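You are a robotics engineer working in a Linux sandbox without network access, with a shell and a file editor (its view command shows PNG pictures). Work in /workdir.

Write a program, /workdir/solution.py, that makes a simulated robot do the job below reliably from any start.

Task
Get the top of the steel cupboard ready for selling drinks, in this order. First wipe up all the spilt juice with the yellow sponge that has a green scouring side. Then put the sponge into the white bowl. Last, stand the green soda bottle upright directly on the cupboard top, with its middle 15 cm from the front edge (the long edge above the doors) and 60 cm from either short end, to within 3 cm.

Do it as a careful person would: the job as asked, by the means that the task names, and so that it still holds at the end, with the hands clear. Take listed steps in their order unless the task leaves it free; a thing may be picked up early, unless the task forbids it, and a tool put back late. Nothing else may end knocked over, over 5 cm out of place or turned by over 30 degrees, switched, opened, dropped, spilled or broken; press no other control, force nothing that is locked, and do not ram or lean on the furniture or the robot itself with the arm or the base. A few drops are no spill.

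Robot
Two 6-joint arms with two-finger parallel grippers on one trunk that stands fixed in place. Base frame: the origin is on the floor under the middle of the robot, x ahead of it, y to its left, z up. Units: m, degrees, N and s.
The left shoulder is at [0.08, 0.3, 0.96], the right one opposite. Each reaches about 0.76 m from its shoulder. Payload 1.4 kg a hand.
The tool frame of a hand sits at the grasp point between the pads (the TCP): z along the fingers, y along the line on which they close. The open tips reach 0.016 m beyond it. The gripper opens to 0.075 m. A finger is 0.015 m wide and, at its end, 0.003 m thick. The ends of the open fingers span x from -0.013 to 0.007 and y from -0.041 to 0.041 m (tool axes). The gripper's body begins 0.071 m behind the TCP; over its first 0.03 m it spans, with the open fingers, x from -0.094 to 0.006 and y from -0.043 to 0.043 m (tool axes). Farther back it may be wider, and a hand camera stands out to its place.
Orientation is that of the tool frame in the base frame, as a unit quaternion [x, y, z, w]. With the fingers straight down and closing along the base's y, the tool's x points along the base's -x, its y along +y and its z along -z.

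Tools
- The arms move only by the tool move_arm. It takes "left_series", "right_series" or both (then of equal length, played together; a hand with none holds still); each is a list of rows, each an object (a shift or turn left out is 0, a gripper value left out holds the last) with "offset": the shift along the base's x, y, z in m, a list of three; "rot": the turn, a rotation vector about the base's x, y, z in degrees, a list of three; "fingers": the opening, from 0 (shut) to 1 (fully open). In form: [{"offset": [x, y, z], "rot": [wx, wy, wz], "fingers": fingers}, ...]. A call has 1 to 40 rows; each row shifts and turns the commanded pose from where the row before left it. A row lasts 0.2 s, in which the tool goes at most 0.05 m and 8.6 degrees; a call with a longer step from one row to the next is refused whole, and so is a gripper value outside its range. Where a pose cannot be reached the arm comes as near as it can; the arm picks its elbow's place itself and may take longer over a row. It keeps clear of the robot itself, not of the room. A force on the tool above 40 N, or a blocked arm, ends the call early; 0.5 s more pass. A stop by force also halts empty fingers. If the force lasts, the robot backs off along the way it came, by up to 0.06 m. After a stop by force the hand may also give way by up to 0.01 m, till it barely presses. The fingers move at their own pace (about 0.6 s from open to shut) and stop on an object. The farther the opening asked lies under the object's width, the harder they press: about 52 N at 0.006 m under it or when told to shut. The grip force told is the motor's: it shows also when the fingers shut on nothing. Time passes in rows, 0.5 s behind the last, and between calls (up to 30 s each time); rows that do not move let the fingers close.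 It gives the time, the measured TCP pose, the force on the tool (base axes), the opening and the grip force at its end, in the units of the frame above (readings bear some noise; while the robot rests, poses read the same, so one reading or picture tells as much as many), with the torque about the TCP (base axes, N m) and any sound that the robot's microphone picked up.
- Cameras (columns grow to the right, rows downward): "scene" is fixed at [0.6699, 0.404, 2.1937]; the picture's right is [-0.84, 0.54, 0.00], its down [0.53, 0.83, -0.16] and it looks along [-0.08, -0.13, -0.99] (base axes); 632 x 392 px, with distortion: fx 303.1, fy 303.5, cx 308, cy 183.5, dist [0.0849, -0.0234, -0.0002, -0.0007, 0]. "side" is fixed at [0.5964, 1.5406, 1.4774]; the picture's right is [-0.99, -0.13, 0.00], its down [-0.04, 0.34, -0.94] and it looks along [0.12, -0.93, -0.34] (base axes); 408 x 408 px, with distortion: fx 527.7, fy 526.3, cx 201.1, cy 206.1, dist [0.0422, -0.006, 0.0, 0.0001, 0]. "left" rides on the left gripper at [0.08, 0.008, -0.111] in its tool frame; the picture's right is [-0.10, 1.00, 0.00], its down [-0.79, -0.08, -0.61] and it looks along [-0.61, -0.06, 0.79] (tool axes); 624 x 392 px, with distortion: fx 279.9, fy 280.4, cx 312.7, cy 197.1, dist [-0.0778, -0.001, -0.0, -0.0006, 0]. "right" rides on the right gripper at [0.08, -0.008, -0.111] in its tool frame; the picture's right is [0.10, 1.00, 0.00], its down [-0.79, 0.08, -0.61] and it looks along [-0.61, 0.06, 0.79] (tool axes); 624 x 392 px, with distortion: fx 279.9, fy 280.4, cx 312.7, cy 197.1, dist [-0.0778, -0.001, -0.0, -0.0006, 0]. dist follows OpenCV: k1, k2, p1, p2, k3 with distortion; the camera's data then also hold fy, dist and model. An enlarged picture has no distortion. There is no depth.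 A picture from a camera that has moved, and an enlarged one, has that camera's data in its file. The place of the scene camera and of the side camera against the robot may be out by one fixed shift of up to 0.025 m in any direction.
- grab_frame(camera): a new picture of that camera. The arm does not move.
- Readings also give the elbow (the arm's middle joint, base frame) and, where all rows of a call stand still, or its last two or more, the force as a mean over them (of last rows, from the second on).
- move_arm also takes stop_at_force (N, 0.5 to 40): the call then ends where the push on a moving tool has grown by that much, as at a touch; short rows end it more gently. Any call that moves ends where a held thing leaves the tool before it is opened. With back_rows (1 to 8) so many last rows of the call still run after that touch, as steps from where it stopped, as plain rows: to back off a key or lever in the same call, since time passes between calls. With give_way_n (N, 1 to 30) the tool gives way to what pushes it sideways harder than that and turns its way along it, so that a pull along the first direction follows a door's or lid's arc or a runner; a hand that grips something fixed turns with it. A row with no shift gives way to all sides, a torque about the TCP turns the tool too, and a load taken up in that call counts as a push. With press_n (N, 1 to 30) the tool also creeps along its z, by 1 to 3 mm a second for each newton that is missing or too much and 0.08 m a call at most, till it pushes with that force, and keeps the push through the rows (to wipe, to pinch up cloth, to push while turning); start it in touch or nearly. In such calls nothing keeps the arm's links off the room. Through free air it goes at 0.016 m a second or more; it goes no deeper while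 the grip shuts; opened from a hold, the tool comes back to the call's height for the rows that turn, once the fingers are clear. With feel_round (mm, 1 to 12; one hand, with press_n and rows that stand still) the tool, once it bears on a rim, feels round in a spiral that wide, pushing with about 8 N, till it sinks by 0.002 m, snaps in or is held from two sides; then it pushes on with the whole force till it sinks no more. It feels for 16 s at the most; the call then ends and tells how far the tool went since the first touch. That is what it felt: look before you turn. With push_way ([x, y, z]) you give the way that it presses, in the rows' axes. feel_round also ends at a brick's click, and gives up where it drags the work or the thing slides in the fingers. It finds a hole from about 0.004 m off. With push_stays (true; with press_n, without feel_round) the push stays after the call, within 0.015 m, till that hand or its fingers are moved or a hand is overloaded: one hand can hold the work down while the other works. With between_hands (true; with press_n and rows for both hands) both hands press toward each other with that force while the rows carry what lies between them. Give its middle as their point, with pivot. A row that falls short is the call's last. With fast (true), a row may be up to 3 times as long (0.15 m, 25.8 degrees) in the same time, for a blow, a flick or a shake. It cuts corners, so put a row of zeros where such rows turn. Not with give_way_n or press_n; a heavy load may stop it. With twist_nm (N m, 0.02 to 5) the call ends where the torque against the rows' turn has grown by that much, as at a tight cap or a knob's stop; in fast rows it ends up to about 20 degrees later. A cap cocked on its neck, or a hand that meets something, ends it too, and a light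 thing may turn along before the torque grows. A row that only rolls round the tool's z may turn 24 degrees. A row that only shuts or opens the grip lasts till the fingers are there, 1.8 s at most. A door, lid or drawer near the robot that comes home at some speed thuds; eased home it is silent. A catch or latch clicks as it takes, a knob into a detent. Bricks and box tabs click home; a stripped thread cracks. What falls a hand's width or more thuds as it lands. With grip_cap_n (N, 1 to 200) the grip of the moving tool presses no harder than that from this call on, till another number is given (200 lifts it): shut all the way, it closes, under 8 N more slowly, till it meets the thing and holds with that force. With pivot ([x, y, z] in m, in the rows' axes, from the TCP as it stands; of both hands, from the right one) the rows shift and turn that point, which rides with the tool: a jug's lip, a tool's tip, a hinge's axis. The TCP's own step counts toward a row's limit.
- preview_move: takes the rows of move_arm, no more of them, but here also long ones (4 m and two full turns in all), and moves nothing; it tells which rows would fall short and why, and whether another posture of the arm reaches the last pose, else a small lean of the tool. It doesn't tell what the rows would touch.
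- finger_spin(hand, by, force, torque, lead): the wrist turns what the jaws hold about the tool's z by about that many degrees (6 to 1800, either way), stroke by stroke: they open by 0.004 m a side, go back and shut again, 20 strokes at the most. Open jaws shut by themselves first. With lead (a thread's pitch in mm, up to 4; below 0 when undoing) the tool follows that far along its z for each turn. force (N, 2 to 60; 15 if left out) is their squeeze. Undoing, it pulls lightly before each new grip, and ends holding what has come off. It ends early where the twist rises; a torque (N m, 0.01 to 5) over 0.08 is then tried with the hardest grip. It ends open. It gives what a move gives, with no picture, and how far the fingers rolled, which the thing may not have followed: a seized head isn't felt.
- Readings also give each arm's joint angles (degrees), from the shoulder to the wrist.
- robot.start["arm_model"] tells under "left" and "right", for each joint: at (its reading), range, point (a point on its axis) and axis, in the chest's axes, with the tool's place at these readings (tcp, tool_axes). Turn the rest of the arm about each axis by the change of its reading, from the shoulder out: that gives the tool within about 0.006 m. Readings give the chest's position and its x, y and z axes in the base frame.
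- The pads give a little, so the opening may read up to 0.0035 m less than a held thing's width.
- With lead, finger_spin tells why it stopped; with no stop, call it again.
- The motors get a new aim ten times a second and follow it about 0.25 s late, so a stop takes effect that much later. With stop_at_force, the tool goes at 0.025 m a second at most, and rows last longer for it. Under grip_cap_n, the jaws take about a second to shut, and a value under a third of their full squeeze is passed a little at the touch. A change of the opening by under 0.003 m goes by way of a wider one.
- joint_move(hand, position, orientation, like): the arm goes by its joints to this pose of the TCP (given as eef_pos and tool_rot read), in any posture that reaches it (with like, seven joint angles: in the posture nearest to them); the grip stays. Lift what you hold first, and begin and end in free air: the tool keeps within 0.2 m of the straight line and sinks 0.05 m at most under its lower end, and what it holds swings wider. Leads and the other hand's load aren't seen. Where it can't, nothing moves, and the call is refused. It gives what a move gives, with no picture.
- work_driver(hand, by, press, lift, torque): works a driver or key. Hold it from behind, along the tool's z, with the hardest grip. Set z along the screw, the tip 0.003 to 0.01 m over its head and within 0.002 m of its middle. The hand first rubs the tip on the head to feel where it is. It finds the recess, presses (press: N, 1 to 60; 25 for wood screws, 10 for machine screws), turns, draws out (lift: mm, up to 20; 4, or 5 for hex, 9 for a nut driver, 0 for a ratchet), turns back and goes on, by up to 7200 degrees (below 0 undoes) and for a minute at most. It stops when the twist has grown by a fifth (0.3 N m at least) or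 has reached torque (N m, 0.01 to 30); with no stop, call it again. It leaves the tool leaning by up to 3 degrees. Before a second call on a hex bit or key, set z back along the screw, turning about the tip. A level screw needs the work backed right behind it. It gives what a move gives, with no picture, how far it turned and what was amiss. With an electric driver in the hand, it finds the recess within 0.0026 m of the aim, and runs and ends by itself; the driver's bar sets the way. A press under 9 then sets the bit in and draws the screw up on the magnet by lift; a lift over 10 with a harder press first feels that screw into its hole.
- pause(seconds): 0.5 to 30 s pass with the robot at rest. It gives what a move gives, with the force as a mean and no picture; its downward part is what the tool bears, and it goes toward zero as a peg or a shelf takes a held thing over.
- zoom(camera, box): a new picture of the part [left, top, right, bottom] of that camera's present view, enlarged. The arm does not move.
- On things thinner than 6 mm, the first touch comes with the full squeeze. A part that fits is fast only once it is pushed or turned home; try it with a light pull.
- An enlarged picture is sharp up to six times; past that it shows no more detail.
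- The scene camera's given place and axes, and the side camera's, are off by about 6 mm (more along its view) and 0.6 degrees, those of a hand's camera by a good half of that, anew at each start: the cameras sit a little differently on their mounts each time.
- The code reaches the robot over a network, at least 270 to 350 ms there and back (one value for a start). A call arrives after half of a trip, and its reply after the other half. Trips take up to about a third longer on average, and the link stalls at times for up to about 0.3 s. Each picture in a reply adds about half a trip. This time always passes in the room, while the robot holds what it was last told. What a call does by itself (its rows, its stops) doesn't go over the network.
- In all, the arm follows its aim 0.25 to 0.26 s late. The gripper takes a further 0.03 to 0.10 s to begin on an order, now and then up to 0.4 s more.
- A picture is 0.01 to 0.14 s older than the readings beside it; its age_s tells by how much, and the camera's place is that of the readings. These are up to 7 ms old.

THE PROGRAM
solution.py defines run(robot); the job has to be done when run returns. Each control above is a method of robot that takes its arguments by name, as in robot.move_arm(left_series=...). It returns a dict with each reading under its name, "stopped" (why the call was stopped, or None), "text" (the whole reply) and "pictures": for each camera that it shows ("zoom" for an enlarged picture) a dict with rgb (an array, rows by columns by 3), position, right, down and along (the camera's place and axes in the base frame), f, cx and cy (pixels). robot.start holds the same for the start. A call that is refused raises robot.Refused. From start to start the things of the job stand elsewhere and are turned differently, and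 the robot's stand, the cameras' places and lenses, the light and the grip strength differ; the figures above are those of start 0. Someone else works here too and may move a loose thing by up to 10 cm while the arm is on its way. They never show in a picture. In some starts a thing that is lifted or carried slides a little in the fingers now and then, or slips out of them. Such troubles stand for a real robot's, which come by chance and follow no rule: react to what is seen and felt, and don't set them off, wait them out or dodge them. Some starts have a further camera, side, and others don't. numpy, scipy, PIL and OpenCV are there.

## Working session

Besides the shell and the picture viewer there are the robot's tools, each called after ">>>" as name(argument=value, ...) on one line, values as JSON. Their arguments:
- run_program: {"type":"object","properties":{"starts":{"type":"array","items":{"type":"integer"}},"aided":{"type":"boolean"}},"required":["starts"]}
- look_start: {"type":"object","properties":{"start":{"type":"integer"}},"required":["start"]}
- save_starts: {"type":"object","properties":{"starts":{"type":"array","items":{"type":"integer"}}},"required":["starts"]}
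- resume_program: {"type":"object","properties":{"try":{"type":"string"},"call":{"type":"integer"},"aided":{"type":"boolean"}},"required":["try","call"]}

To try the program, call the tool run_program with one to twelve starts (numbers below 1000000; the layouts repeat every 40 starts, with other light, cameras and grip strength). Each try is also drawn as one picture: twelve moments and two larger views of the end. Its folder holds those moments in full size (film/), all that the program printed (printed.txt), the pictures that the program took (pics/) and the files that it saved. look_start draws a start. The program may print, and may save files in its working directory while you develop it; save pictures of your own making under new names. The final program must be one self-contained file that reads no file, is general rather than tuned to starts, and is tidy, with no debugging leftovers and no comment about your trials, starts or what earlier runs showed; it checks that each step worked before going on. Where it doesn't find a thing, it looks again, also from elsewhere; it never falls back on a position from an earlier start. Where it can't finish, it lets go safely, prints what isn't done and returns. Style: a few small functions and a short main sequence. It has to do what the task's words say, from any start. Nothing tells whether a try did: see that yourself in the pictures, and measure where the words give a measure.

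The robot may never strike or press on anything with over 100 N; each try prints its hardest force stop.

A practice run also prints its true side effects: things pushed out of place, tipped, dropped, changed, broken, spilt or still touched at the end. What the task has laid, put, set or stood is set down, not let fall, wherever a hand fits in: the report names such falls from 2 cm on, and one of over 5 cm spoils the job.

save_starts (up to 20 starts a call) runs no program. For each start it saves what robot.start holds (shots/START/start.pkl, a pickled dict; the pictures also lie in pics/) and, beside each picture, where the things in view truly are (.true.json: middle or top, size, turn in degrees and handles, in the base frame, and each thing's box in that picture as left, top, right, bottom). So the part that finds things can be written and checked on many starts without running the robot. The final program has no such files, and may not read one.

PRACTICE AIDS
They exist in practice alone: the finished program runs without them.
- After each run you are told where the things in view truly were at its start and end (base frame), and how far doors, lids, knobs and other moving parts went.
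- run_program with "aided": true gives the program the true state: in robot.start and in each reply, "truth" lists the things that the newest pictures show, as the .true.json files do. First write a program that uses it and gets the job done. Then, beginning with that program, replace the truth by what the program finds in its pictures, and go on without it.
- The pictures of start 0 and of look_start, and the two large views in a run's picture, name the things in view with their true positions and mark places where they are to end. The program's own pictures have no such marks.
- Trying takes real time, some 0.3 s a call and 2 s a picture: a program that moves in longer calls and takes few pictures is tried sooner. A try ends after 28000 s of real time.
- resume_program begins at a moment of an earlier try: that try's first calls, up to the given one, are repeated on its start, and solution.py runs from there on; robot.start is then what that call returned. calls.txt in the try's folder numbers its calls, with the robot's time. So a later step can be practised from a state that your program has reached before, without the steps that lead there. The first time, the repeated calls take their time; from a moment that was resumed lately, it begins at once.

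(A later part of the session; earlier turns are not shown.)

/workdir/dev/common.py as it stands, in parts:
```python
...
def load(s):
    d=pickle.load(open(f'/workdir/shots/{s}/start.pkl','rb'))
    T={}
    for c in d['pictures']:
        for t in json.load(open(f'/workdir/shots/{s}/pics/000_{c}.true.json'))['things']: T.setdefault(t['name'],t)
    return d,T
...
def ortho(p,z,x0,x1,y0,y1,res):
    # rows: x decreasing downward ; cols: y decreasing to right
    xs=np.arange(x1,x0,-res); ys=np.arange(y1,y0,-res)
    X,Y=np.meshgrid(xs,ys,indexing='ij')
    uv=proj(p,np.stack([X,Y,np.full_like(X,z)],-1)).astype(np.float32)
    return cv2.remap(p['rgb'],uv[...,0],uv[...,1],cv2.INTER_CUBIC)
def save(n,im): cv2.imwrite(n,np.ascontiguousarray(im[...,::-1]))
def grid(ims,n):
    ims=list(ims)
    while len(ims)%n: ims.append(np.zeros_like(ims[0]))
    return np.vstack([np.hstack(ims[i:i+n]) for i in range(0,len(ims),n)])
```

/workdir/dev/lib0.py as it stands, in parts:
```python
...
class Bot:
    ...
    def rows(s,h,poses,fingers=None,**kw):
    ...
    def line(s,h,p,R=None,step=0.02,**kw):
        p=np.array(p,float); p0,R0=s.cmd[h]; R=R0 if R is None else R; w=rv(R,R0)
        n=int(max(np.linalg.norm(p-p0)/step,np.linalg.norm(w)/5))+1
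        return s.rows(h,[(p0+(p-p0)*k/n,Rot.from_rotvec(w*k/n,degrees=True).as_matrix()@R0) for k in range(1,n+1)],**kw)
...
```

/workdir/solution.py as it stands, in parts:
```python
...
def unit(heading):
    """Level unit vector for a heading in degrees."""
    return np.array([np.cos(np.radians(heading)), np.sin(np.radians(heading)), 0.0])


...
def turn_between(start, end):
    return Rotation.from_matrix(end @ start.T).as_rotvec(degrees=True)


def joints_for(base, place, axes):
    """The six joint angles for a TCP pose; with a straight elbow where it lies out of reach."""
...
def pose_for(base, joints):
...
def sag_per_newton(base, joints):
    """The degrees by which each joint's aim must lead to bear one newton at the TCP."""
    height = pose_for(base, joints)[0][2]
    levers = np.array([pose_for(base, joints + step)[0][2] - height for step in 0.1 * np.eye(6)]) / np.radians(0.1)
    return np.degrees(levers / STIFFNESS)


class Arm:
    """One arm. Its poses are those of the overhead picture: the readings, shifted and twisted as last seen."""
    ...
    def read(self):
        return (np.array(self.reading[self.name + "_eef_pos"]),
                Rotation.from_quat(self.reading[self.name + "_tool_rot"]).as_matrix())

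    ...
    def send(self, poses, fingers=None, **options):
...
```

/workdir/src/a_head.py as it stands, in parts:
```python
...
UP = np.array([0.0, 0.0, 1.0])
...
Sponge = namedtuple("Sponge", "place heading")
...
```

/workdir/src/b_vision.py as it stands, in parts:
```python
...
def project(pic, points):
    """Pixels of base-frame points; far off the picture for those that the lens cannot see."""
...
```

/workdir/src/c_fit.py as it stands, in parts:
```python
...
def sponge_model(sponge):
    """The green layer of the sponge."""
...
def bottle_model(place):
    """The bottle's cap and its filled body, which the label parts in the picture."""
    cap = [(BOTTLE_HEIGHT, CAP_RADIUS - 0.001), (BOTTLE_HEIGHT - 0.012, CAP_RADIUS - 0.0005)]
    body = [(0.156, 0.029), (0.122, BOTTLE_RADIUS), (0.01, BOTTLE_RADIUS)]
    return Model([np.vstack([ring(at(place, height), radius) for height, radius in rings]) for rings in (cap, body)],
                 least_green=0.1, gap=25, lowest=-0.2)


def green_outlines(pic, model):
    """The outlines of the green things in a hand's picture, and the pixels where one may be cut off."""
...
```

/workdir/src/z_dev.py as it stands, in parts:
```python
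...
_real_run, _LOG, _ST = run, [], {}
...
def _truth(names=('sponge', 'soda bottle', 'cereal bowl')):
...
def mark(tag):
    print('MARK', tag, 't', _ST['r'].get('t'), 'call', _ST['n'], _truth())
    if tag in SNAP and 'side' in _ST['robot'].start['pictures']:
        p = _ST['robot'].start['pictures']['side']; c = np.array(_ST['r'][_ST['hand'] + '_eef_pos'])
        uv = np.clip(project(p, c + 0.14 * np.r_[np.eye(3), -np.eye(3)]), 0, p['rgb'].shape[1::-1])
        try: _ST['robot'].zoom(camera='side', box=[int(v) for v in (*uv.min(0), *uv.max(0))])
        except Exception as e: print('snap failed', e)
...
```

View /workdir/dev/v.png

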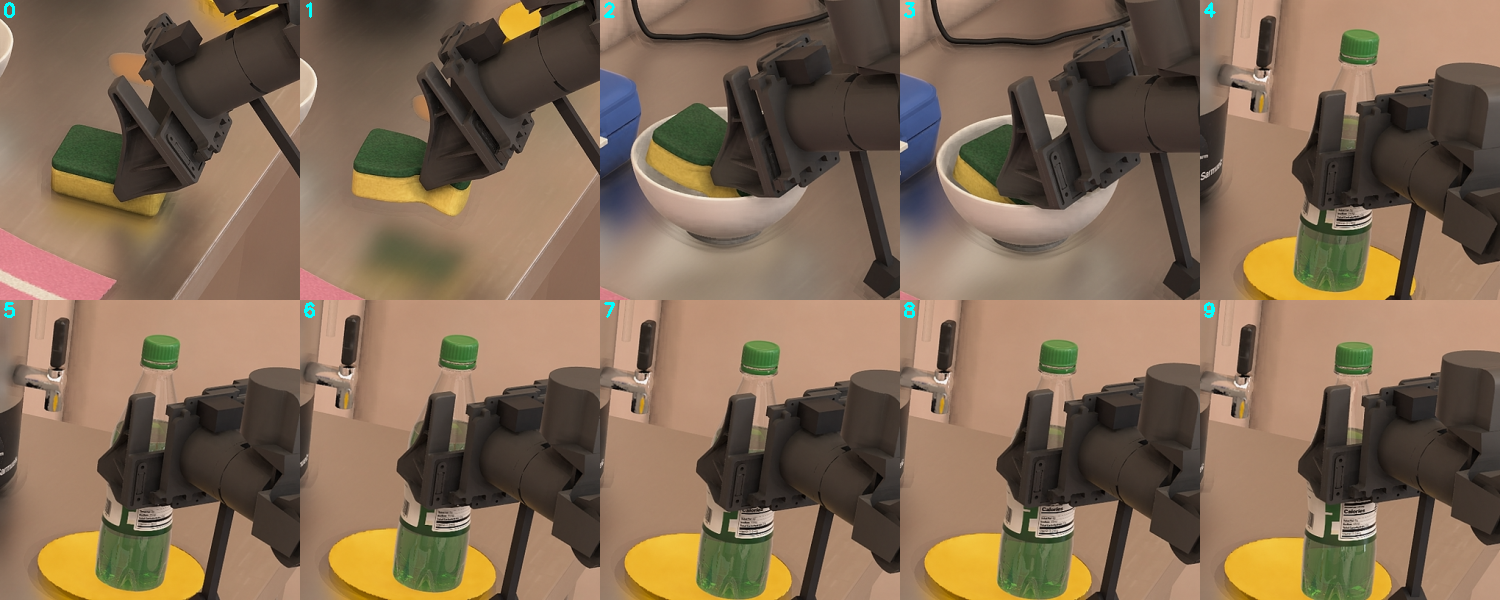

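```bash
cd /workdir && cut -c1-200 runs/007_start4/out.txt | head -34; python3 - <<'EOF'
import pickle,numpy as np
L=pickle.load(open('runs/010_start8/log.pkl','rb'))
k=[i for i,e in enumerate(L) if e[0]=='move_arm' and e[1]['stopped']][0]
for e in L[k-2:k+1]:
    print(np.cumsum([r['offset'] for r in e[2]['left_series']],0).round(4)[:,2],np.linalg.norm(np.cumsum([r['rot'] for r in e[2]['left_series']],0),axis=1).round(1),e[1]['left_eef_pos'],e[1]['left_wrist_force'],e[1]['left_joint angles'])
print(L[k][1]['text'][:1800])
EOF
```

```text
 t 9.4 p [ 0.4601 -0.1824  1.0356] err mm [ 0.2 -1.   2.9] deg [ 0.2 -0.1 -0.4] F [0.0, 0.1, 2.8] w 0.0752 0.2
 t 14.0 p [ 0.5179 -0.1653  1.0356] err mm [-1.4 -0.8  1. ] deg [ 0.1 -0.   0.2] F [-1.6, -0.9, 0.9] w 0.0752 0.2
cap [ 0.5696 -0.1488  1.1694] [0.1115 0.0835]
 t 17.9 p [ 0.5742 -0.1473  1.038 ] err mm [-2.3 -0.9  3.4] deg [ 0.2 -0.5  0.1] F [-6.5, -1.5, -0.3] w 0.0752 0.0
    bottle ([0.57, -0.15, 1.02], 0, 0.904) dq [-0.1 -0.7  0.6 -0.5 -0.2  0.1] []
grip t 20.8 p [ 0.5743 -0.1461  1.0379] err mm [-2.2  0.3  3.3] deg [ 0.3 -0.6  0.2] F [-3.5, -1.4, 0.9] w 0.059 34.4
    bottle ([0.57, -0.151, 1.021], 1, 0.904) dq [ 0.  -0.6  0.6 -0.6 -0.1  0.1] []
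up t 22.6 p [ 0.5764 -0.1466  1.0392] err mm [ -0.1  -0.2 -15.4] deg [-0.4  1.9  0.1] F [-1.3, -0.3, -2.9] w 0.059 35.6
    bottle ([0.572, -0.151, 1.021], 1, 0.904) dq [-0.1  1.1  0.5  0.3 -0.2  0.1] []
up t 24.4 p [ 0.5738 -0.1469  1.0399] err mm [ -2.7  -0.5 -34.7] deg [-1.4  5.   0.1] F [-0.1, 0.0, -5.6] w 0.059 34.8
    bottle ([0.57, -0.151, 1.021], 0, 0.904) dq [-0.   1.8  1.1  2.3 -0.1  0.1] []
up t 26.3 p [ 0.5708 -0.1481  1.0409] err mm [ -5.7  -1.7 -53.7] deg [-2.3  8.2  0.2] F [0.7, 0.4, -7.7] w 0.059 34.8
    bottle ([0.567, -0.152, 1.021], 1, 0.904) dq [-0.1  2.3  1.8  4.4 -0.4  0.1] []
over t 32.2 p [0.589  0.0966 1.0409] err mm [ -5.   -6.4 -54.1] deg [-5.3  7.2 -0.3] F [1.4, 0.3, -3.6] w 0.059 34.9
    bottle ([0.589, 0.087, 1.018], 2, 0.901) dq [-0.2  1.3  1.9  5.7  0.1  0.1] []
down t 34.9 p [0.5913 0.0985 1.0383] err mm [ -2.7  -4.5 -36.7] deg [-4.1  5.5 -0.3] F [1.1, 1.2, -1.7] w 0.059 34.6
    bottle ([0.591, 0.089, 1.017], 0, 0.9) dq [-0.1  1.1  0.1  5.7  0.2  0.1] []
down t 36.8 p [0.5926 0.0993 1.0377] err mm [ -1.4  -3.7 -17.3] deg [-2.3  3.1 -0.4] F [1.6, -0.4, 0.5] w 0.059 34.5
    bottle ([0.592, 0.089, 1.017], 0, 0.9) dq [-0.1  0.2 -0.1  3.7  0.3  0.1] []
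down t 38.6 p [0.5945 0.1002 1.0367] err mm [ 0.5 -2.8  1.7] deg [-0.7  0.9 -0.4] F [-0.4, -1.0, 2.4] w 0.059 34.8
    bottle ([0.593, 0.09, 1.017], 1, 0.9) dq [-0.1 -0.5 -0.7  2.2  0.3  0. ] []
down t 40.4 p [0.5964 0.1022 1.0361] err mm [ 2.4 -0.8 21.1] deg [ 1.2 -1.6 -0.3] F [-0.9, -0.2, 2.6] w 0.059 34.6
    bottle ([0.595, 0.091, 1.017], 1, 0.9) dq [-0.1 -1.1 -1.2  0.3  0.1  0. ] []
open t 43.1 p [0.597  0.1011 1.0376] err mm [ 3.  -1.9 22.6] deg [ 1.2 -1.7 -0.5] F [0.5, -0.6, -1.0] w 0.0748 0.0
    bottle ([0.592, 0.09, 1.016], 0, 0.9) dq [-0.2 -1.2 -1.3  0.4  0.2 -0. ] []
back t 45.9 p [0.5165 0.0422 1.0079] err mm [ 2.3 -0.6 -7.1] deg [-0.5  0.7 -0.2] F [5.6, 4.5, -0.5] w 0.0748 0.1
    bottle ([0.592, 0.09, 1.016], 0, 0.9) dq [-0.2  0.8 -0.3  0.4  0.   0. ] []
t: 45.9
left_eef_pos: [0.3974, 0.2997, 0.8852]
left_tool_rot: [0.004, 1.0, 0.003, 0.001]
left_wrist_force: [-0.6, -0.2, -0.7]
left_torque: [0.02, -0.01, 0.0]
left_width: 0.0752
left_grip_force: 0.1
[0. 0.] [0. 0.] [0.6212, -0.1551, 1.0248] [-4.0, 4.7, 0.5] [38.9, 54.2, 0.0, 59.1, -22.3, 89.2, -0.4]
[0.0059 0.0225 0.0398 0.0566 0.0718 0.0823 0.086 ] [ 0.7  2.7  5.1  7.5  9.6 11.1 11.7] [0.622, -0.154, 1.0293] [6.8, -5.8, -4.7] [38.7, 53.9, 0.0, 59.5, -23.4, 88.9, -0.8]
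[0.0056 0.0156 0.0213 0.0276 0.0334 0.0373 0.0387] [0.4 1.1 1.2 1.3 1.4 1.4 1.4] [0.618, -0.1539, 1.027] [-1.9, 0.4, -1.1] [38.8, 53.6, 0.0, 55.8, -14.5, 88.6, -0.4]
t: 113.4
left_eef_pos: [0.618, -0.1539, 1.027]
left_tool_rot: [0.256, 0.692, -0.231, 0.635]
left_wrist_force: [-1.9, 0.4, -1.1]
left_torque: [0.03, 0.04, -0.03]
left_width: 0.059
left_grip_force: 35.4
left_joint angles: [38.8, 53.6, 0.0, 55.8, -14.5, 88.6, -0.4]
left_elbow: [0.2377, 0.1535, 1.1165]
right_eef_pos: [0.3286, -0.351, 1.0295]
right_tool_rot: [0.001, 0.966, -0.002, 0.26]
right_wrist_force: [0.1, 0.0, 0.6]
right_torque: [0.02, 0.0, -0.02]
right_width: 0.0751
right_grip_force: 0.1
right_joint angles: [-12.7, -16.7, 0.0, 109.7, 57.4, 83.8, -11.0]
right_elbow: [0.0046, -0.2879, 1.2125]
left joints allow a turn about the tool's z of: [110.0, -110.0]
chest position: [0.0001, 0.0002, 0.9601]
chest axes: [[1.0, 0.0, 0.0], [0.0, 1.0, 0.0], [0.0, 0.0, 1.0]]
stops so far: 1
stopped in row 7 (left hand): the arm was blocked; the commanded pose is now the measured one
```

```bash
cd /workdir && cat > src/x1.py <<'EOF'

def _real_run(robot):
    h='left'
    def mv(tag,n,off,rot=(0,0,0)):
        r=robot.move_arm(left_series=[{'offset':list(np.array(off)/n),'rot':list(np.array(rot,float)/n)}]*n)
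        R=Rotation.from_quat(r['left_tool_rot']).as_matrix()
        print(tag,n,off,'->',r['left_eef_pos'],'pitch',np.degrees(np.arccos(-R[2,2])).round(1),r['left_joint angles'],r['left_wrist_force'],str(r['stopped'])[:40],_truth(('soda bottle',)))
        return r
    v=unit(-39+90);u=unit(-39)
    mv('hold',1,[0,0,0])
    r=mv('z only',30,[0,0,0.12])
    if not r['stopped']:
        mv('hold',10,[0,0,0]);mv('side',10,0.02*v);mv('back',10,-0.02*v)
        r=mv('rot',10,[0,0,0],-9*v)
        if not r['stopped']:
            mv('hold',10,[0,0,0]);mv('side',10,0.02*v);mv('back',10,-0.02*v)
    robot.pause(seconds=3);mv('hold',1,[0,0,0])
EOF
cat src/[a-e]_*.py src/z_dev.py src/x1.py > solution.py; sed -n '56,62p' runs/010_start8/calls.txt | cut -c1-150
```

```text
56 105.5 s move_arm
57 105.8 s zoom
58 108.3 s move_arm
59 110.6 s move_arm
60 113.4 s move_arm
61 116.0 s move_arm
62 117.6 s move_arm
```

>>> resume_program(try="010_start8", call=58, aided=true)

```text
start 8: the program ran to its end; ended at 140 s after 11 calls; force stops 0; side effects: soda is still touched; picture: runs/011_start8/film.png
truly, at the start (base frame, m): sponge middle [0.603, 0.264, 0.916]; cereal bowl middle [0.809, 0.237, 0.934], turned 52.0 degrees; soda bottle middle [0.62, -0.15, 1.02], turned 0.0 degrees; steel cupboard top top [0.792, 0.1, 0.9], turned -90.0 degrees; plastic plate middle [0.62, -0.15, 0.906], turned 0.0 degrees; lid middle [0.62, -0.15, 1.132], turned 0.0 degrees; dish cloth middle [0.701, 0.519, 0.901]; left steel cupboard sliding door middle [0.542, 0.366, 0.528], slid to 0.0 (shut 0.0, open 0.44); urn tap lever middle [0.753, -0.28, 1.073], turned to 0.0 degrees (shut 0.0, open 60.0); right steel cupboard sliding door middle [0.564, -0.166, 0.528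], slid to 0.0 (shut 0.0, open 0.44); urn heat dial middle [0.8, -0.22, 0.951], turned to 180.0 degrees (shut 180.0, open 0.0)
truly, at the end (base frame, m): sponge middle [0.815, 0.236, 0.943]; cereal bowl middle [0.804, 0.237, 0.934], turned 43.0 degrees; soda bottle middle [0.619, -0.144, 1.023], turned 4.0 degrees; steel cupboard top top [0.792, 0.1, 0.9], turned -90.0 degrees; plastic plate middle [0.622, -0.148, 0.906], turned 0.0 degrees; lid middle [0.638, -0.158, 1.132], turned 4.0 degrees; urn tap lever middle [0.753, -0.28, 1.073], turned to 0.0 degrees (shut 0.0, open 60.0); urn heat dial middle [0.8, -0.22, 0.951], turned to 180.0 degrees (shut 180.0, open 0.0); urn middle [0.883, -0.28, 1.095], turned -90.0 degrees; urn lid middle [0.909, -0.28, 1.307], turned -90.0 degrees; urn cord middle [1.035, -0.047, 0.948]
truly, parts that move: left steel cupboard sliding door slides from 0 (shut) to 440 (open) mm: 0 at the start, 0 to 0 on the way, 0 at the end; urn tap lever turns from 0 (shut) to 60 (open) degrees: 0 at the start, 0 to 0 on the way, 0 at the end; right steel cupboard sliding door slides from 0 (shut) to 440 (open) mm: 0 at the start, 0 to 0 on the way, 0 at the end; urn heat dial turns from 180 (shut) to 0 (open) degrees: 180 at the start, 180 to 180 on the way, 180 at the end; lunch box clip turns from 0 (shut) to 95 (open) degrees: 0 at the start, 0 to 0 on the way, 0 at the end; lunch box lid turns from 0 (shut) to 105 (open) degrees: -0 at the start, -0 to -0 on the way, -0 at the end; spray bottle trigger turns from 0 (shut) to 20 (open) degrees: -0 at the start, -0 to -0 on the way, -0 at the end
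```

```bash
cd /workdir && cat $(ls -d runs/* | tail -1)/out.txt | cut -c1-250
```

```text
MARK start t 105.4 call 0 sponge [0.815, 0.236, 0.943] yaw 174 | soda b [0.62, -0.15, 1.02] foot 0.904 | cereal [0.804, 0.237, 0.934]
hold 1 [0, 0, 0] -> [0.6211, -0.1552, 1.0249] pitch 89.3 [38.9, 54.3, 0.0, 59.1, -22.6, 89.1, -0.5] [-3.7, 3.6, 2.0] None soda b [0.62, -0.15, 1.02] foot 0.904
z only 30 [0, 0, 0.12] -> [0.6188, -0.1544, 1.0768] pitch 79.4 [38.9, 62.4, 0.0, 22.5, 15.8, 89.0, -0.2] [6.2, -4.6, -3.3] None soda b [0.619, -0.152, 1.069] tilt 3 foot 0.95
hold 10 [0, 0, 0] -> [0.6189, -0.1546, 1.076] pitch 79.3 [38.9, 62.4, 0.0, 22.5, 15.8, 89.0, -0.2] [2.5, -2.6, -4.1] None soda b [0.619, -0.152, 1.068] tilt 3 foot 0.95
side 10 [0.0126 0.0155 0.    ] -> [0.6307, -0.1405, 1.0738] pitch 78.9 [37.1, 63.7, 0.0, 20.0, 17.4, 87.5, -0.2] [5.9, -5.0, -4.5] None soda b [0.628, -0.14, 1.066] tilt 4 foot 0.946
!! {'stopped': 'stopped in row 10 (left hand): the arm was blocked; the commanded pose is now the measured one', 't': 122.9, "left joints allow a turn about the tool's z of": [110.0, -110.0], 'stops so far': 1, 'stopped in row 10 (left hand)': 'the a
back 10 [-0.0126 -0.0155 -0.    ] -> [0.6142, -0.1484, 1.0284] pitch 71.1 [38.7, 65.2, 0.0, 20.8, 22.9, 88.7, -0.2] [0.3, 0.2, -1.1] stopped in row 10 (left hand): the arm w soda b [0.613, -0.145, 1.023] tilt 11 foot 0.9
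rot 10 [0, 0, 0] -> [0.6199, -0.1525, 1.0285] pitch 81.6 [38.7, 55.1, 0.0, 49.6, -6.2, 88.9, -0.3] [6.4, -4.9, -2.3] None soda b [0.617, -0.147, 1.023] tilt 12 foot 0.899
hold 10 [0, 0, 0] -> [0.6198, -0.1524, 1.0285] pitch 81.6 [38.7, 55.0, 0.0, 49.6, -6.2, 89.0, -0.3] [6.3, -5.9, -1.2] None soda b [0.617, -0.147, 1.023] tilt 12 foot 0.899
side 10 [0.0126 0.0155 0.    ] -> [0.625, -0.1451, 1.0284] pitch 81.8 [37.4, 54.9, 0.0, 50.1, -6.7, 86.4, 0.1] [2.3, -4.0, -2.8] None soda b [0.62, -0.143, 1.023] tilt 12 foot 0.899
back 10 [-0.0126 -0.0155 -0.    ] -> [0.622, -0.1493, 1.0283] pitch 81.7 [38.4, 54.9, 0.0, 50.0, -6.6, 88.8, 0.1] [-0.9, 1.8, -4.4] None soda b [0.619, -0.143, 1.023] tilt 12 foot 0.899
hold 1 [0, 0, 0] -> [0.6217, -0.1496, 1.0285] pitch 81.7 [38.4, 54.9, 0.0, 50.0, -6.6, 88.7, 0.1] [0.4, -0.2, -4.9] None soda b [0.619, -0.144, 1.023] tilt 12 foot 0.899
MARK end t 140.0 call 11 sponge [0.815, 0.236, 0.943] yaw 174 | soda b [0.619, -0.144, 1.023] tilt 12 foot 0.899 | cereal [0.804, 0.237, 0.934]
```

```bash
cd /workdir && python3 - <<'EOF'
import pickle,numpy as np
np.set_printoptions(precision=3,suppress=True,linewidth=200)
for run in ('010_start8','010_start0'):
  L=[e for e in pickle.load(open(f'runs/{run}/log.pkl','rb')) if e[0]=='move_arm']
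  for k,e in enumerate(L):
    if e[1]['stopped']:
        for f,g in ((L[k-2],L[k-1]),(L[k-1],e)):
            key=[x for x in g[2] if 'series' in x][0];h=key[:-7];rows=g[2][key]
            print(run,len(rows),str(g[1]['stopped'])[:18],'dt',round(g[1]['t']-f[1]['t'],1),np.sum([r['offset'] for r in rows],0),'last',np.array(rows[-1]['offset']),np.linalg.norm(np.sum([r['rot'] for r in rows],0)).round(1),np.array(g[1][h+'_eef_pos']),g[1][h+'_joint angles'])
EOF
grep -h "soda" runs/010_start8/out.txt | grep '!!' | sed 's/.*soda b/soda b/' 
```

```text
010_start8 7 None dt 2.3 [-0.001  0.004  0.086] last [-0.     0.     0.004] 11.7 [ 0.622 -0.154  1.029] [38.7, 53.9, 0.0, 59.5, -23.4, 88.9, -0.8]
010_start8 7 stopped in row 7 ( dt 2.8 [-0.005 -0.002  0.039] last [-0.     0.     0.001] 1.4 [ 0.618 -0.154  1.027] [38.8, 53.6, 0.0, 55.8, -14.5, 88.6, -0.4]
010_start8 7 None dt 2.4 [-0.002 -0.007  0.08 ] last [-0.    -0.     0.004] 10.8 [ 0.61  -0.151  1.041] [39.9, 50.3, 0.0, 64.2, -25.2, 92.2, -0.6]
010_start8 4 stopped in row 4 ( dt 2.2 [0.001 0.008 0.043] last [-0.     0.001  0.004] 2.1 [ 0.611 -0.15   1.031] [39.7, 50.8, 0.0, 60.9, -17.6, 92.1, -0.4]
010_start8 7 None dt 2.4 [-0.    -0.008  0.075] last [-0.    -0.     0.004] 10.5 [ 0.601 -0.148  1.038] [40.1, 48.1, 0.0, 68.9, -27.9, 91.7, -0.4]
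010_start8 5 stopped in row 5 ( dt 2.4 [-0.001  0.005  0.046] last [-0.     0.     0.003] 2.3 [ 0.602 -0.149  1.031] [40.0, 48.8, 0.0, 64.0, -18.2, 91.6, -0.3]
010_start8 8 None dt 2.6 [0.006 0.    0.08 ] last [-0.     0.     0.003] 10.9 [ 0.602 -0.146  1.042] [39.8, 47.5, 0.0, 69.4, -28.1, 91.6, -0.4]
010_start8 5 stopped in row 5 ( dt 2.4 [-0.005 -0.001  0.042] last [-0.     0.     0.003] 1.9 [ 0.601 -0.148  1.036] [40.0, 48.1, 0.0, 65.2, -19.8, 91.6, -0.4]
010_start8 8 None dt 2.5 [ 0.001 -0.007  0.074] last [-0.    -0.     0.003] 10.3 [ 0.6   -0.149  1.038] [40.0, 47.8, 0.0, 68.3, -25.8, 90.9, -0.2]
010_start8 6 stopped in row 6 ( dt 2.6 [-0.001  0.007  0.048] last [-0.     0.     0.002] 2.5 [ 0.601 -0.149  1.037] [40.0, 48.2, 0.0, 64.0, -17.8, 91.2, -0.4]
010_start8 7 None dt 2.3 [ 0.004 -0.004  0.074] last [-0.    -0.     0.004] 10.4 [ 0.601 -0.15   1.043] [40.0, 48.0, 0.0, 63.6, -18.1, 90.9, 0.0]
010_start8 6 stopped in row 6 ( dt 2.6 [-0.003  0.003  0.047] last [-0.     0.     0.002] 2.3 [ 0.599 -0.148  1.04 ] [39.9, 48.6, 0.0, 58.8, -9.1, 90.6, 0.2]
010_start0 7 None dt 2.3 [-0.004  0.001  0.073] last [-0.    -0.     0.004] 11.1 [ 0.569 -0.15   1.054] [16.9, 12.6, 0.0, 124.7, -51.9, 90.4, -3.8]
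010_start0 6 stopped in row 6 ( dt 2.6 [-0.003 -0.     0.032] last [-0.    -0.     0.002] 1.2 [ 0.567 -0.15   1.049] [16.9, 10.6, 0.0, 122.3, -42.0, 90.7, -3.4]
soda b [0.616, -0.15, 1.022] tilt 5 foot 0.902 | cereal [0.803, 0.238, 0.934]
soda b [0.608, -0.147, 1.022] tilt 5 foot 0.902 | cereal [0.803, 0.238, 0.934]
soda b [0.6, -0.146, 1.022] tilt 5 foot 0.902 | cereal [0.803, 0.238, 0.934]
soda b [0.598, -0.143, 1.022] tilt 6 foot 0.902 | cereal [0.803, 0.238, 0.934]
soda b [0.595, -0.143, 1.022] tilt 7 foot 0.901 | cereal [0.803, 0.238, 0.934]
soda b [0.594, -0.143, 1.023] tilt 11 foot 0.899 | cereal [0.803, 0.238, 0.934]
```

```bash
cd /workdir && python3 - <<'EOF'
import pickle,numpy as np
from scipy.spatial.transform import Rotation as R
L=pickle.load(open('runs/010_start8/log.pkl','rb'))
p=np.array(L[0][1]['left_eef_pos']);Q=R.from_quat(L[0][1]['left_tool_rot'])
for e in L[1:59]:
    if e[0]=='move_arm':
        for r in e[2].get('left_series',[]): p=p+r['offset'];Q=R.from_rotvec(r['rot'],degrees=True)*Q
open('src/x1.py','w').write(f'''
def _real_run(robot):
    arm=Arm(robot,'left');arm.aim=(np.array({p.tolist()}),Rotation.from_quat({Q.as_quat().tolist()}).as_matrix())
    q0=joints_for(arm.base,*arm.aim);s=sag_per_newton(arm.base,q0)
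    def go(tag,loads):
        try: arm.send([pose_for(arm.base,q0+l*s) for l in loads])
        except Upset as u: print(tag,'STOP',u);return False
        p,A=arm.read();print(tag,loads[-1],'lag mm',(1000*(arm.aim[0]-p)).round(),'deg',np.linalg.norm(turn_between(A,arm.aim[1])).round(1),'dq',(joints_for(arm.base,*arm.aim)-joints_for(arm.base,p,A)).round(1),'z',p[2],_truth(('soda bottle',)));return True
    if not go('up and down',np.r_[np.linspace(0,7,10),np.full(20,7.0)+0.02*np.sin(np.arange(20)),np.linspace(7,0,10)]): return
    if not go('up',np.r_[np.linspace(0,4,8)]): return
    for l in np.arange(4.25,8,0.25):
        if not go('step',[l-0.12,l]): return
''')
EOF
cat src/[a-e]_*.py src/z_dev.py src/x1.py > solution.py
```

```text
(no output)
```

>>> resume_program(try="010_start8", call=58, aided=true)

```text
start 8: the program ran to its end; ended at 127 s after 9 calls; force stops 0; side effects: soda is still touched; picture: runs/012_start8/film.png
truly, at the start (base frame, m): sponge middle [0.603, 0.264, 0.916]; cereal bowl middle [0.809, 0.237, 0.934], turned 52.0 degrees; soda bottle middle [0.62, -0.15, 1.02], turned 0.0 degrees; steel cupboard top top [0.792, 0.1, 0.9], turned -90.0 degrees; plastic plate middle [0.62, -0.15, 0.906], turned 0.0 degrees; lid middle [0.62, -0.15, 1.132], turned 0.0 degrees; dish cloth middle [0.701, 0.519, 0.901]; left steel cupboard sliding door middle [0.542, 0.366, 0.528], slid to 0.0 (shut 0.0, open 0.44); urn tap lever middle [0.753, -0.28, 1.073], turned to 0.0 degrees (shut 0.0, open 60.0); right steel cupboard sliding door middle [0.564, -0.166, 0.528], slid to 0.0 (shut 0.0, open 0.44); urn heat dial middle [0.8, -0.22, 0.951], turned to 180.0 degrees (shut 180.0, open 0.0)
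truly, at the end (base frame, m): sponge middle [0.815, 0.236, 0.943]; cereal bowl middle [0.804, 0.237, 0.934], turned 43.0 degrees; soda bottle middle [0.618, -0.152, 1.02], turned 0.0 degrees; steel cupboard top top [0.792, 0.1, 0.9], turned -90.0 degrees; plastic plate middle [0.62, -0.15, 0.906], turned 0.0 degrees; lid middle [0.618, -0.152, 1.132], turned 0.0 degrees; urn tap lever middle [0.753, -0.28, 1.073], turned to 0.0 degrees (shut 0.0, open 60.0); urn heat dial middle [0.8, -0.22, 0.951], turned to 180.0 degrees (shut 180.0, open 0.0); urn middle [0.883, -0.28, 1.095], turned -90.0 degrees; urn lid middle [0.909, -0.28, 1.307], turned -90.0 degrees; urn cord middle [1.035, -0.047, 0.948]
truly, parts that move: left steel cupboard sliding door slides from 0 (shut) to 440 (open) mm: 0 at the start, 0 to 0 on the way, 0 at the end; urn tap lever turns from 0 (shut) to 60 (open) degrees: 0 at the start, 0 to 0 on the way, 0 at the end; right steel cupboard sliding door slides from 0 (shut) to 440 (open) mm: 0 at the start, 0 to 0 on the way, 0 at the end; urn heat dial turns from 180 (shut) to 0 (open) degrees: 180 at the start, 180 to 180 on the way, 180 at the end
```

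```bash
cd /workdir && cat $(ls -d runs/* | tail -1)/out.txt | cut -c1-200
```

```text
MARK start t 105.4 call 0 sponge [0.815, 0.236, 0.943] yaw 174 | soda b [0.62, -0.15, 1.02] foot 0.904 | cereal [0.804, 0.237, 0.934]
up and down 0.0 lag mm [-1.  0. -9.] deg 0.8 dq [-0.1  0.1  1.1 -0.4 -0.2 -0.2] z 1.0256 soda b [0.618, -0.152, 1.02] foot 0.904
up 4.0 lag mm [-0. -1. 49.] deg 7.8 dq [-0.1 -1.8 -0.2 -5.7 -0.2 -0.3] z 1.0277 soda b [0.618, -0.152, 1.021] foot 0.904
step 4.25 lag mm [-1. -1. 53.] deg 8.2 dq [-0.1 -1.9 -0.5 -5.8  0.  -0.1] z 1.0278 soda b [0.618, -0.152, 1.021] foot 0.904
step 4.5 lag mm [-1. -1. 56.] deg 8.7 dq [-0.1 -2.1 -0.6 -6.  -0.1 -0.1] z 1.0277 soda b [0.618, -0.152, 1.021] foot 0.904
step 4.75 lag mm [-1. -1. 59.] deg 9.2 dq [-0.1 -2.2 -0.7 -6.3 -0.1 -0.1] z 1.0286 soda b [0.618, -0.152, 1.021] foot 0.904
step 5.0 lag mm [-1. -1. 63.] deg 9.7 dq [-0.1 -2.3 -0.7 -6.7 -0.1 -0.1] z 1.0287 soda b [0.618, -0.152, 1.021] foot 0.904
step 5.25 lag mm [-1. -0. 67.] deg 10.3 dq [-0.1 -2.4 -0.8 -7.  -0.1 -0.1] z 1.0286 soda b [0.618, -0.152, 1.021] foot 0.904
step 5.5 lag mm [-1. -0. 70.] deg 10.8 dq [-0.1 -2.5 -0.9 -7.4  0.  -0. ] z 1.0292 soda b [0.618, -0.152, 1.021] foot 0.904
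!! {'stopped': 'stopped in row 2 (left hand): the arm was blocked; the commanded pose is now the measured one', 't': 126.8, "left joints allow a turn about the tool's z of": [110.0, -110.0], 'stops so
step STOP the left arm stopped: stopped in row 2 (left hand): the arm was blocked; the commanded pose is now the measured one
MARK end t 126.8 call 9 sponge [0.815, 0.236, 0.943] yaw 174 | soda b [0.618, -0.152, 1.02] foot 0.904 | cereal [0.804, 0.237, 0.934]
```

```bash
cd /workdir/dev && cat > t_x.py <<'EOF'
import sys,pickle
from common import grid,save,ortho
note=lambda *a:0
exec(''.join(open('../src/'+f).read() for f in('a_head.py','b_vision.py','c_fit.py')))
L=pickle.load(open('../runs/010_start0/log.pkl','rb'));ims=[]
P=[e for e in L if e[0]=='pic' and e[4]=='left']
for e in (P[3],P[-1]):
    p=e[1]['pictures']['left'];o,cut=green_outlines(p,sponge_model(Sponge([0,0],0)));im=p['rgb'].copy();im[cut,2]=160
    for c in o: im[c[:,1],c[:,0]]=(255,255,0)
    ims.append(im[::-1,::-1][30:380,140:490])
P=[e for e in L if e[0]=='pic' and e[4]=='scene' and 'scene' in e[1]['pictures']]
for e in P:
    t=e[3]['left_eef_pos']
    if t[0]>0.58 and e[3]['left_width']<0.05: ims.append(ortho(e[1]['pictures']['scene'],t[2],t[0]-0.1,t[0]+0.15,t[1]-0.16,t[1]+0.09,0.25/350)[:350,:350])
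for e in [e for e in L if e[0]=='pic' and e[4]=='side'][2:5]: ims.append(cv2.resize(e[1]['pictures']['zoom']['rgb'],(350,350)))
P=[e for e in L if e[0]=='pic' and e[4]=='right']
for e in (P[2],P[-1]):
    p=e[1]['pictures']['right'];o,cut=green_outlines(p,bottle_model([0,0]));im=p['rgb'].copy();im[cut,2]=160
    for c in o: im[c[:,1],c[:,0]]=(255,255,0)
    ims.append(im[::-1,::-1][30:380,140:490])
save('v.png',grid(ims,5))
EOF
python3 t_x.py
```

```text
(no output)
```

View /workdir/dev/v.png

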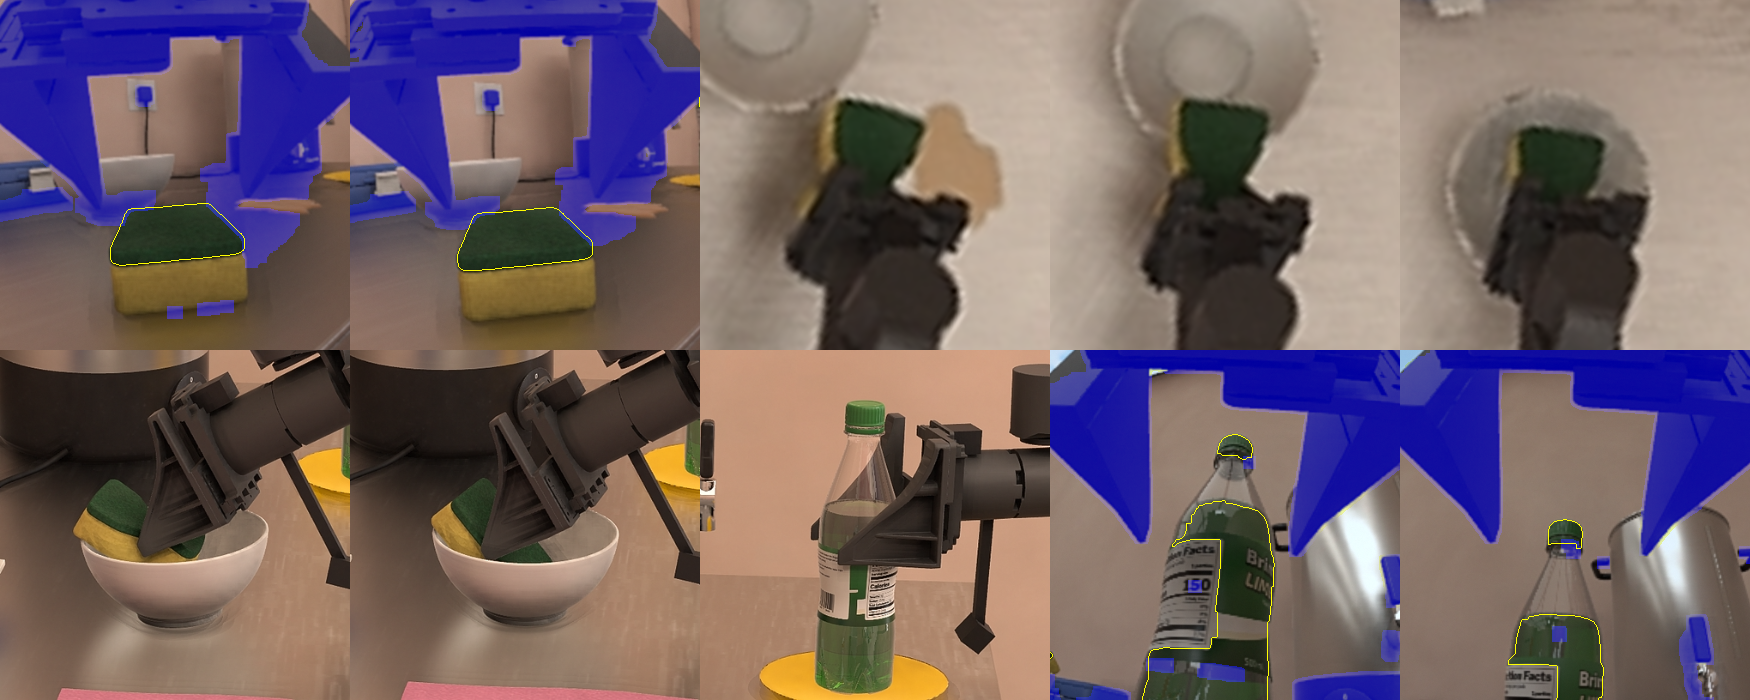

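```bash
cd /workdir/dev && cat > t_x.py <<'EOF'
import sys,pickle
from common import grid,save,ortho
note=lambda *a:0
exec(''.join(open('../src/'+f).read() for f in('a_head.py','b_vision.py','c_fit.py')))
np.set_printoptions(precision=3,suppress=True,linewidth=200)
L=pickle.load(open('../runs/010_start0/log.pkl','rb'))
for k,e in enumerate(L):
    if e[0]=='move_arm' and 54<k<80:
        T={t['name']:t for t in e[1]['truth']};s=T['sponge'];t=np.array(e[1]['left_eef_pos']);R=Rotation.from_quat(e[1]['left_tool_rot']).as_matrix()
        print(k,t,round(np.degrees(np.arccos(-R[2,2]))),((np.array(s['centre'])-t)@R*1000).round(),s['size'],s.get('top_z'),s.get('tilt'),e[1]['left_width'])
p=[e for e in L if e[0]=='pic' and e[4]=='side'][4][1]['pictures']['zoom']
B=np.array([0.57,-0.15,0]);v=np.cross(UP,p['position']-B);v/=np.linalg.norm(v)
zs=np.arange(1.17,0.87,-0.0003);vs=np.arange(-0.07,0.07,0.0003)
uv=project(p,B+zs[:,None,None]*UP+vs[None,:,None]*v).astype(np.float32);im=cv2.remap(p['rgb'],uv[...,0],uv[...,1],cv2.INTER_CUBIC)
for z in np.arange(0.88,1.17,0.01):
    r=int((1.17-z)/0.0003);cv2.line(im,(0,r),(60,r),(0,0,255));cv2.putText(im,f'{z:.2f}',(0,r-2),0,0.4,(0,0,0));im[r,::6]=(0,0,255)
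for x in np.arange(-0.06,0.07,0.01): im[::6,int((x+0.07)/0.0003)]=(0,0,255)
save('v.png',im)
EOF
python3 t_x.py
```

```text
Traceback (most recent call last):
  File "/workdir/dev/t_x.py", line 10, in <module>
    print(k,t,round(np.degrees(np.arccos(-R[2,2]))),((np.array(s['centre'])-t)@R*1000).round(),s['size'],s.get('top_z'),s.get('tilt'),e[1]['left_width'])
                                                                                               ~^^^^^^^^
KeyError: 'size'
```

View /workdir/dev/v.png

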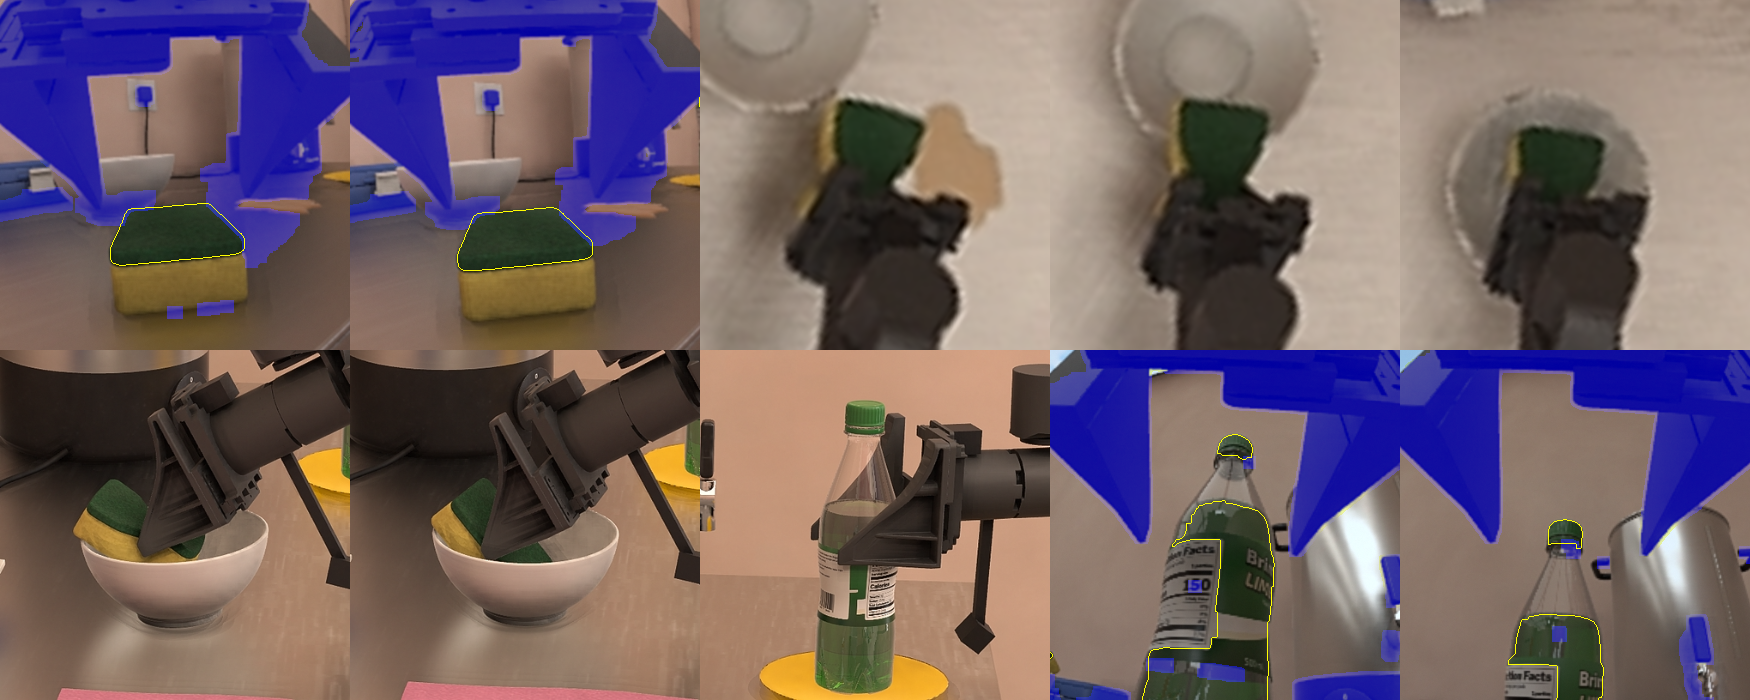

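```bash
cd /workdir/dev && sed -i "s/s\['size'\],/np.array(s['corners'])[:,2],np.array(s['corners'])[:,0],/" t_x.py && python3 t_x.py && python3 -c "
import cv2;a=cv2.imread('v.png');cv2.imwrite('v2.png',a)"
```

```text
55 [0.525 0.264 0.938] 55 [ 5.  1. 29.] [0.905 0.905 0.929 0.904] [0.522 0.491 0.567 0.597] 0.933 None 0.0444
56 [0.526 0.264 0.976] 55 [ 8.  1. 32.] [0.94  0.94  0.938 0.939] [0.525 0.494 0.568 0.599] 0.969 None 0.0411
59 [0.527 0.265 1.027] 55 [ 8.  1. 33.] [0.991 0.991 0.989 0.99 ] [0.526 0.495 0.569 0.6  ] 1.02 None 0.0411
60 [0.588 0.166 1.026] 54 [ 9.  3. 31.] [0.991 0.99  0.987 0.989] [0.576 0.558 0.64  0.658] 1.02 None 0.0411
62 [0.604 0.166 0.942] 55 [ 8. -0. 31.] [0.908 0.907 0.929 0.905] [0.597 0.57  0.649 0.675] 0.936 None 0.041
63 [0.604 0.167 0.938] 55 [ 5. -0. 30.] [0.906 0.905 0.929 0.904] [0.597 0.57  0.649 0.675] 0.933 None 0.0411
64 [0.542 0.034 0.941] 55 [ 8.  9. 29.] [0.908 0.903 0.928 0.907] [0.538 0.512 0.591 0.616] 0.935 None 0.041
65 [0.578 0.013 0.94 ] 54 [ 8.  4. 28.] [0.907 0.904 0.929 0.904] [0.572 0.545 0.623 0.649] 0.933 None 0.0411
66 [0.627 0.113 0.94 ] 54 [ 6. -1. 30.] [0.905 0.906 0.904 0.904] [0.621 0.593 0.67  0.698] 0.933 None 0.041
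67 [0.593 0.138 0.941] 55 [ 7.  0. 32.] [0.906 0.905 0.93  0.905] [0.587 0.56  0.638 0.665] 0.934 None 0.041
68 [0.594 0.138 0.967] 55 [11.  1. 32.] [0.93  0.929 0.952 0.928] [0.588 0.561 0.639 0.665] 0.959 None 0.0414
69 [0.546 0.301 0.968] 54 [ 8. -2. 31.] [0.933 0.933 0.93  0.931] [0.525 0.522 0.608 0.61 ] 0.962 None 0.0414
72 [0.548 0.302 1.023] 54 [ 8. -2. 31.] [0.988 0.989 0.985 0.986] [0.527 0.525 0.61  0.612] 1.017 None 0.0414
73 [0.62  0.23  1.022] 58 [ 9. -0. 31.] [0.984 0.984 0.988 0.989] [0.606 0.596 0.681 0.69 ] 1.017 None 0.0414
75 [0.717 0.218 1.027] 59 [58. -1. 43.] [0.945 0.945 0.966 0.942] [0.687 0.676 0.762 0.771] 0.974 None 0.0414
77 [0.735 0.209 1.004] 61 [14. -1. 29.] [0.961 0.961 0.973 0.973] [0.718 0.709 0.793 0.802] 1.0 None 0.0414
78 [0.738 0.211 0.983] 63 [ 8. -4. 27.] [0.963 0.963 0.974 0.972] [0.718 0.711 0.797 0.808] 0.999 None 0.0411
```

```bash
cd /workdir && sed -n '72,79p' runs/010_start0/calls.txt; python3 - <<'EOF'
import pickle
L=pickle.load(open('runs/010_start0/log.pkl','rb'))
for k in (73,74,75,76,77):
    r=L[k][1];print(k,L[k][0],[t for t in r.get('truth',[]) if t['name']=='sponge'],r.get('left_grip_force'),r.get('left_wrist_force'),[x for x in r if not x.startswith(('left','right','chest'))])
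EOF
cat > src/x1.py <<'EOF'

def _real_run(robot):
    _ST['hand']='left'
    mark('in bowl');robot.grab_frame(camera='left');robot.pause(seconds=2);mark('in bowl')
    robot.move_arm(left_series=[{'offset':[0,0,0.004]}]*5);mark('in bowl')
SNAP=('in bowl',)
EOF
cat src/[a-e]_*.py src/z_dev.py src/x1.py > solution.py
```

```text
72 125.3 s move_arm
73 127.3 s move_arm
74 127.8 s grab_frame
75 131.8 s move_arm
76 132.1 s grab_frame
77 134.1 s move_arm
78 136.5 s move_arm
79 136.8 s zoom
73 move_arm [{'name': 'sponge', 'centre': [0.641, 0.225, 0.998], 'corners': [[0.606, 0.263, 0.984], [0.596, 0.2, 0.984], [0.681, 0.187, 0.988], [0.69, 0.249, 0.989]], 'top_z': 1.017}] 6.4 [1.5, -0.3, -0.1] ['stopped', 'text', 't', 'truth', 'pictures']
74 pic [{'name': 'sponge', 'centre': [0.641, 0.225, 0.998], 'corners': [[0.606, 0.263, 0.984], [0.596, 0.2, 0.984], [0.681, 0.187, 0.988], [0.69, 0.249, 0.989]], 'top_z': 1.017}] None None ['stopped', 'text', 'taken', 'truth', 'pictures']
75 move_arm [{'name': 'sponge', 'centre': [0.723, 0.213, 0.955], 'corners': [[0.687, 0.251, 0.945], [0.676, 0.189, 0.945], [0.762, 0.176, 0.966], [0.771, 0.237, 0.942]], 'top_z': 0.974}] 5.6 [-12.0, 0.9, -3.3] ['stopped', 'text', 't', 'truth', 'pictures']
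76 pic [{'name': 'sponge', 'centre': [0.722, 0.213, 0.956], 'corners': [[0.685, 0.251, 0.946], [0.675, 0.189, 0.946], [0.761, 0.176, 0.967], [0.769, 0.237, 0.942]], 'top_z': 0.975}] None None ['stopped', 'text', 'taken', 'truth', 'pictures']
77 move_arm [{'name': 'sponge', 'centre': [0.753, 0.204, 0.978], 'corners': [[0.718, 0.242, 0.961], [0.709, 0.179, 0.961], [0.793, 0.166, 0.973], [0.802, 0.228, 0.973]], 'top_z': 1.0}] 6.1 [3.1, 0.4, 2.5] ['stopped', 'text', 't', 'truth', 'pictures']
```

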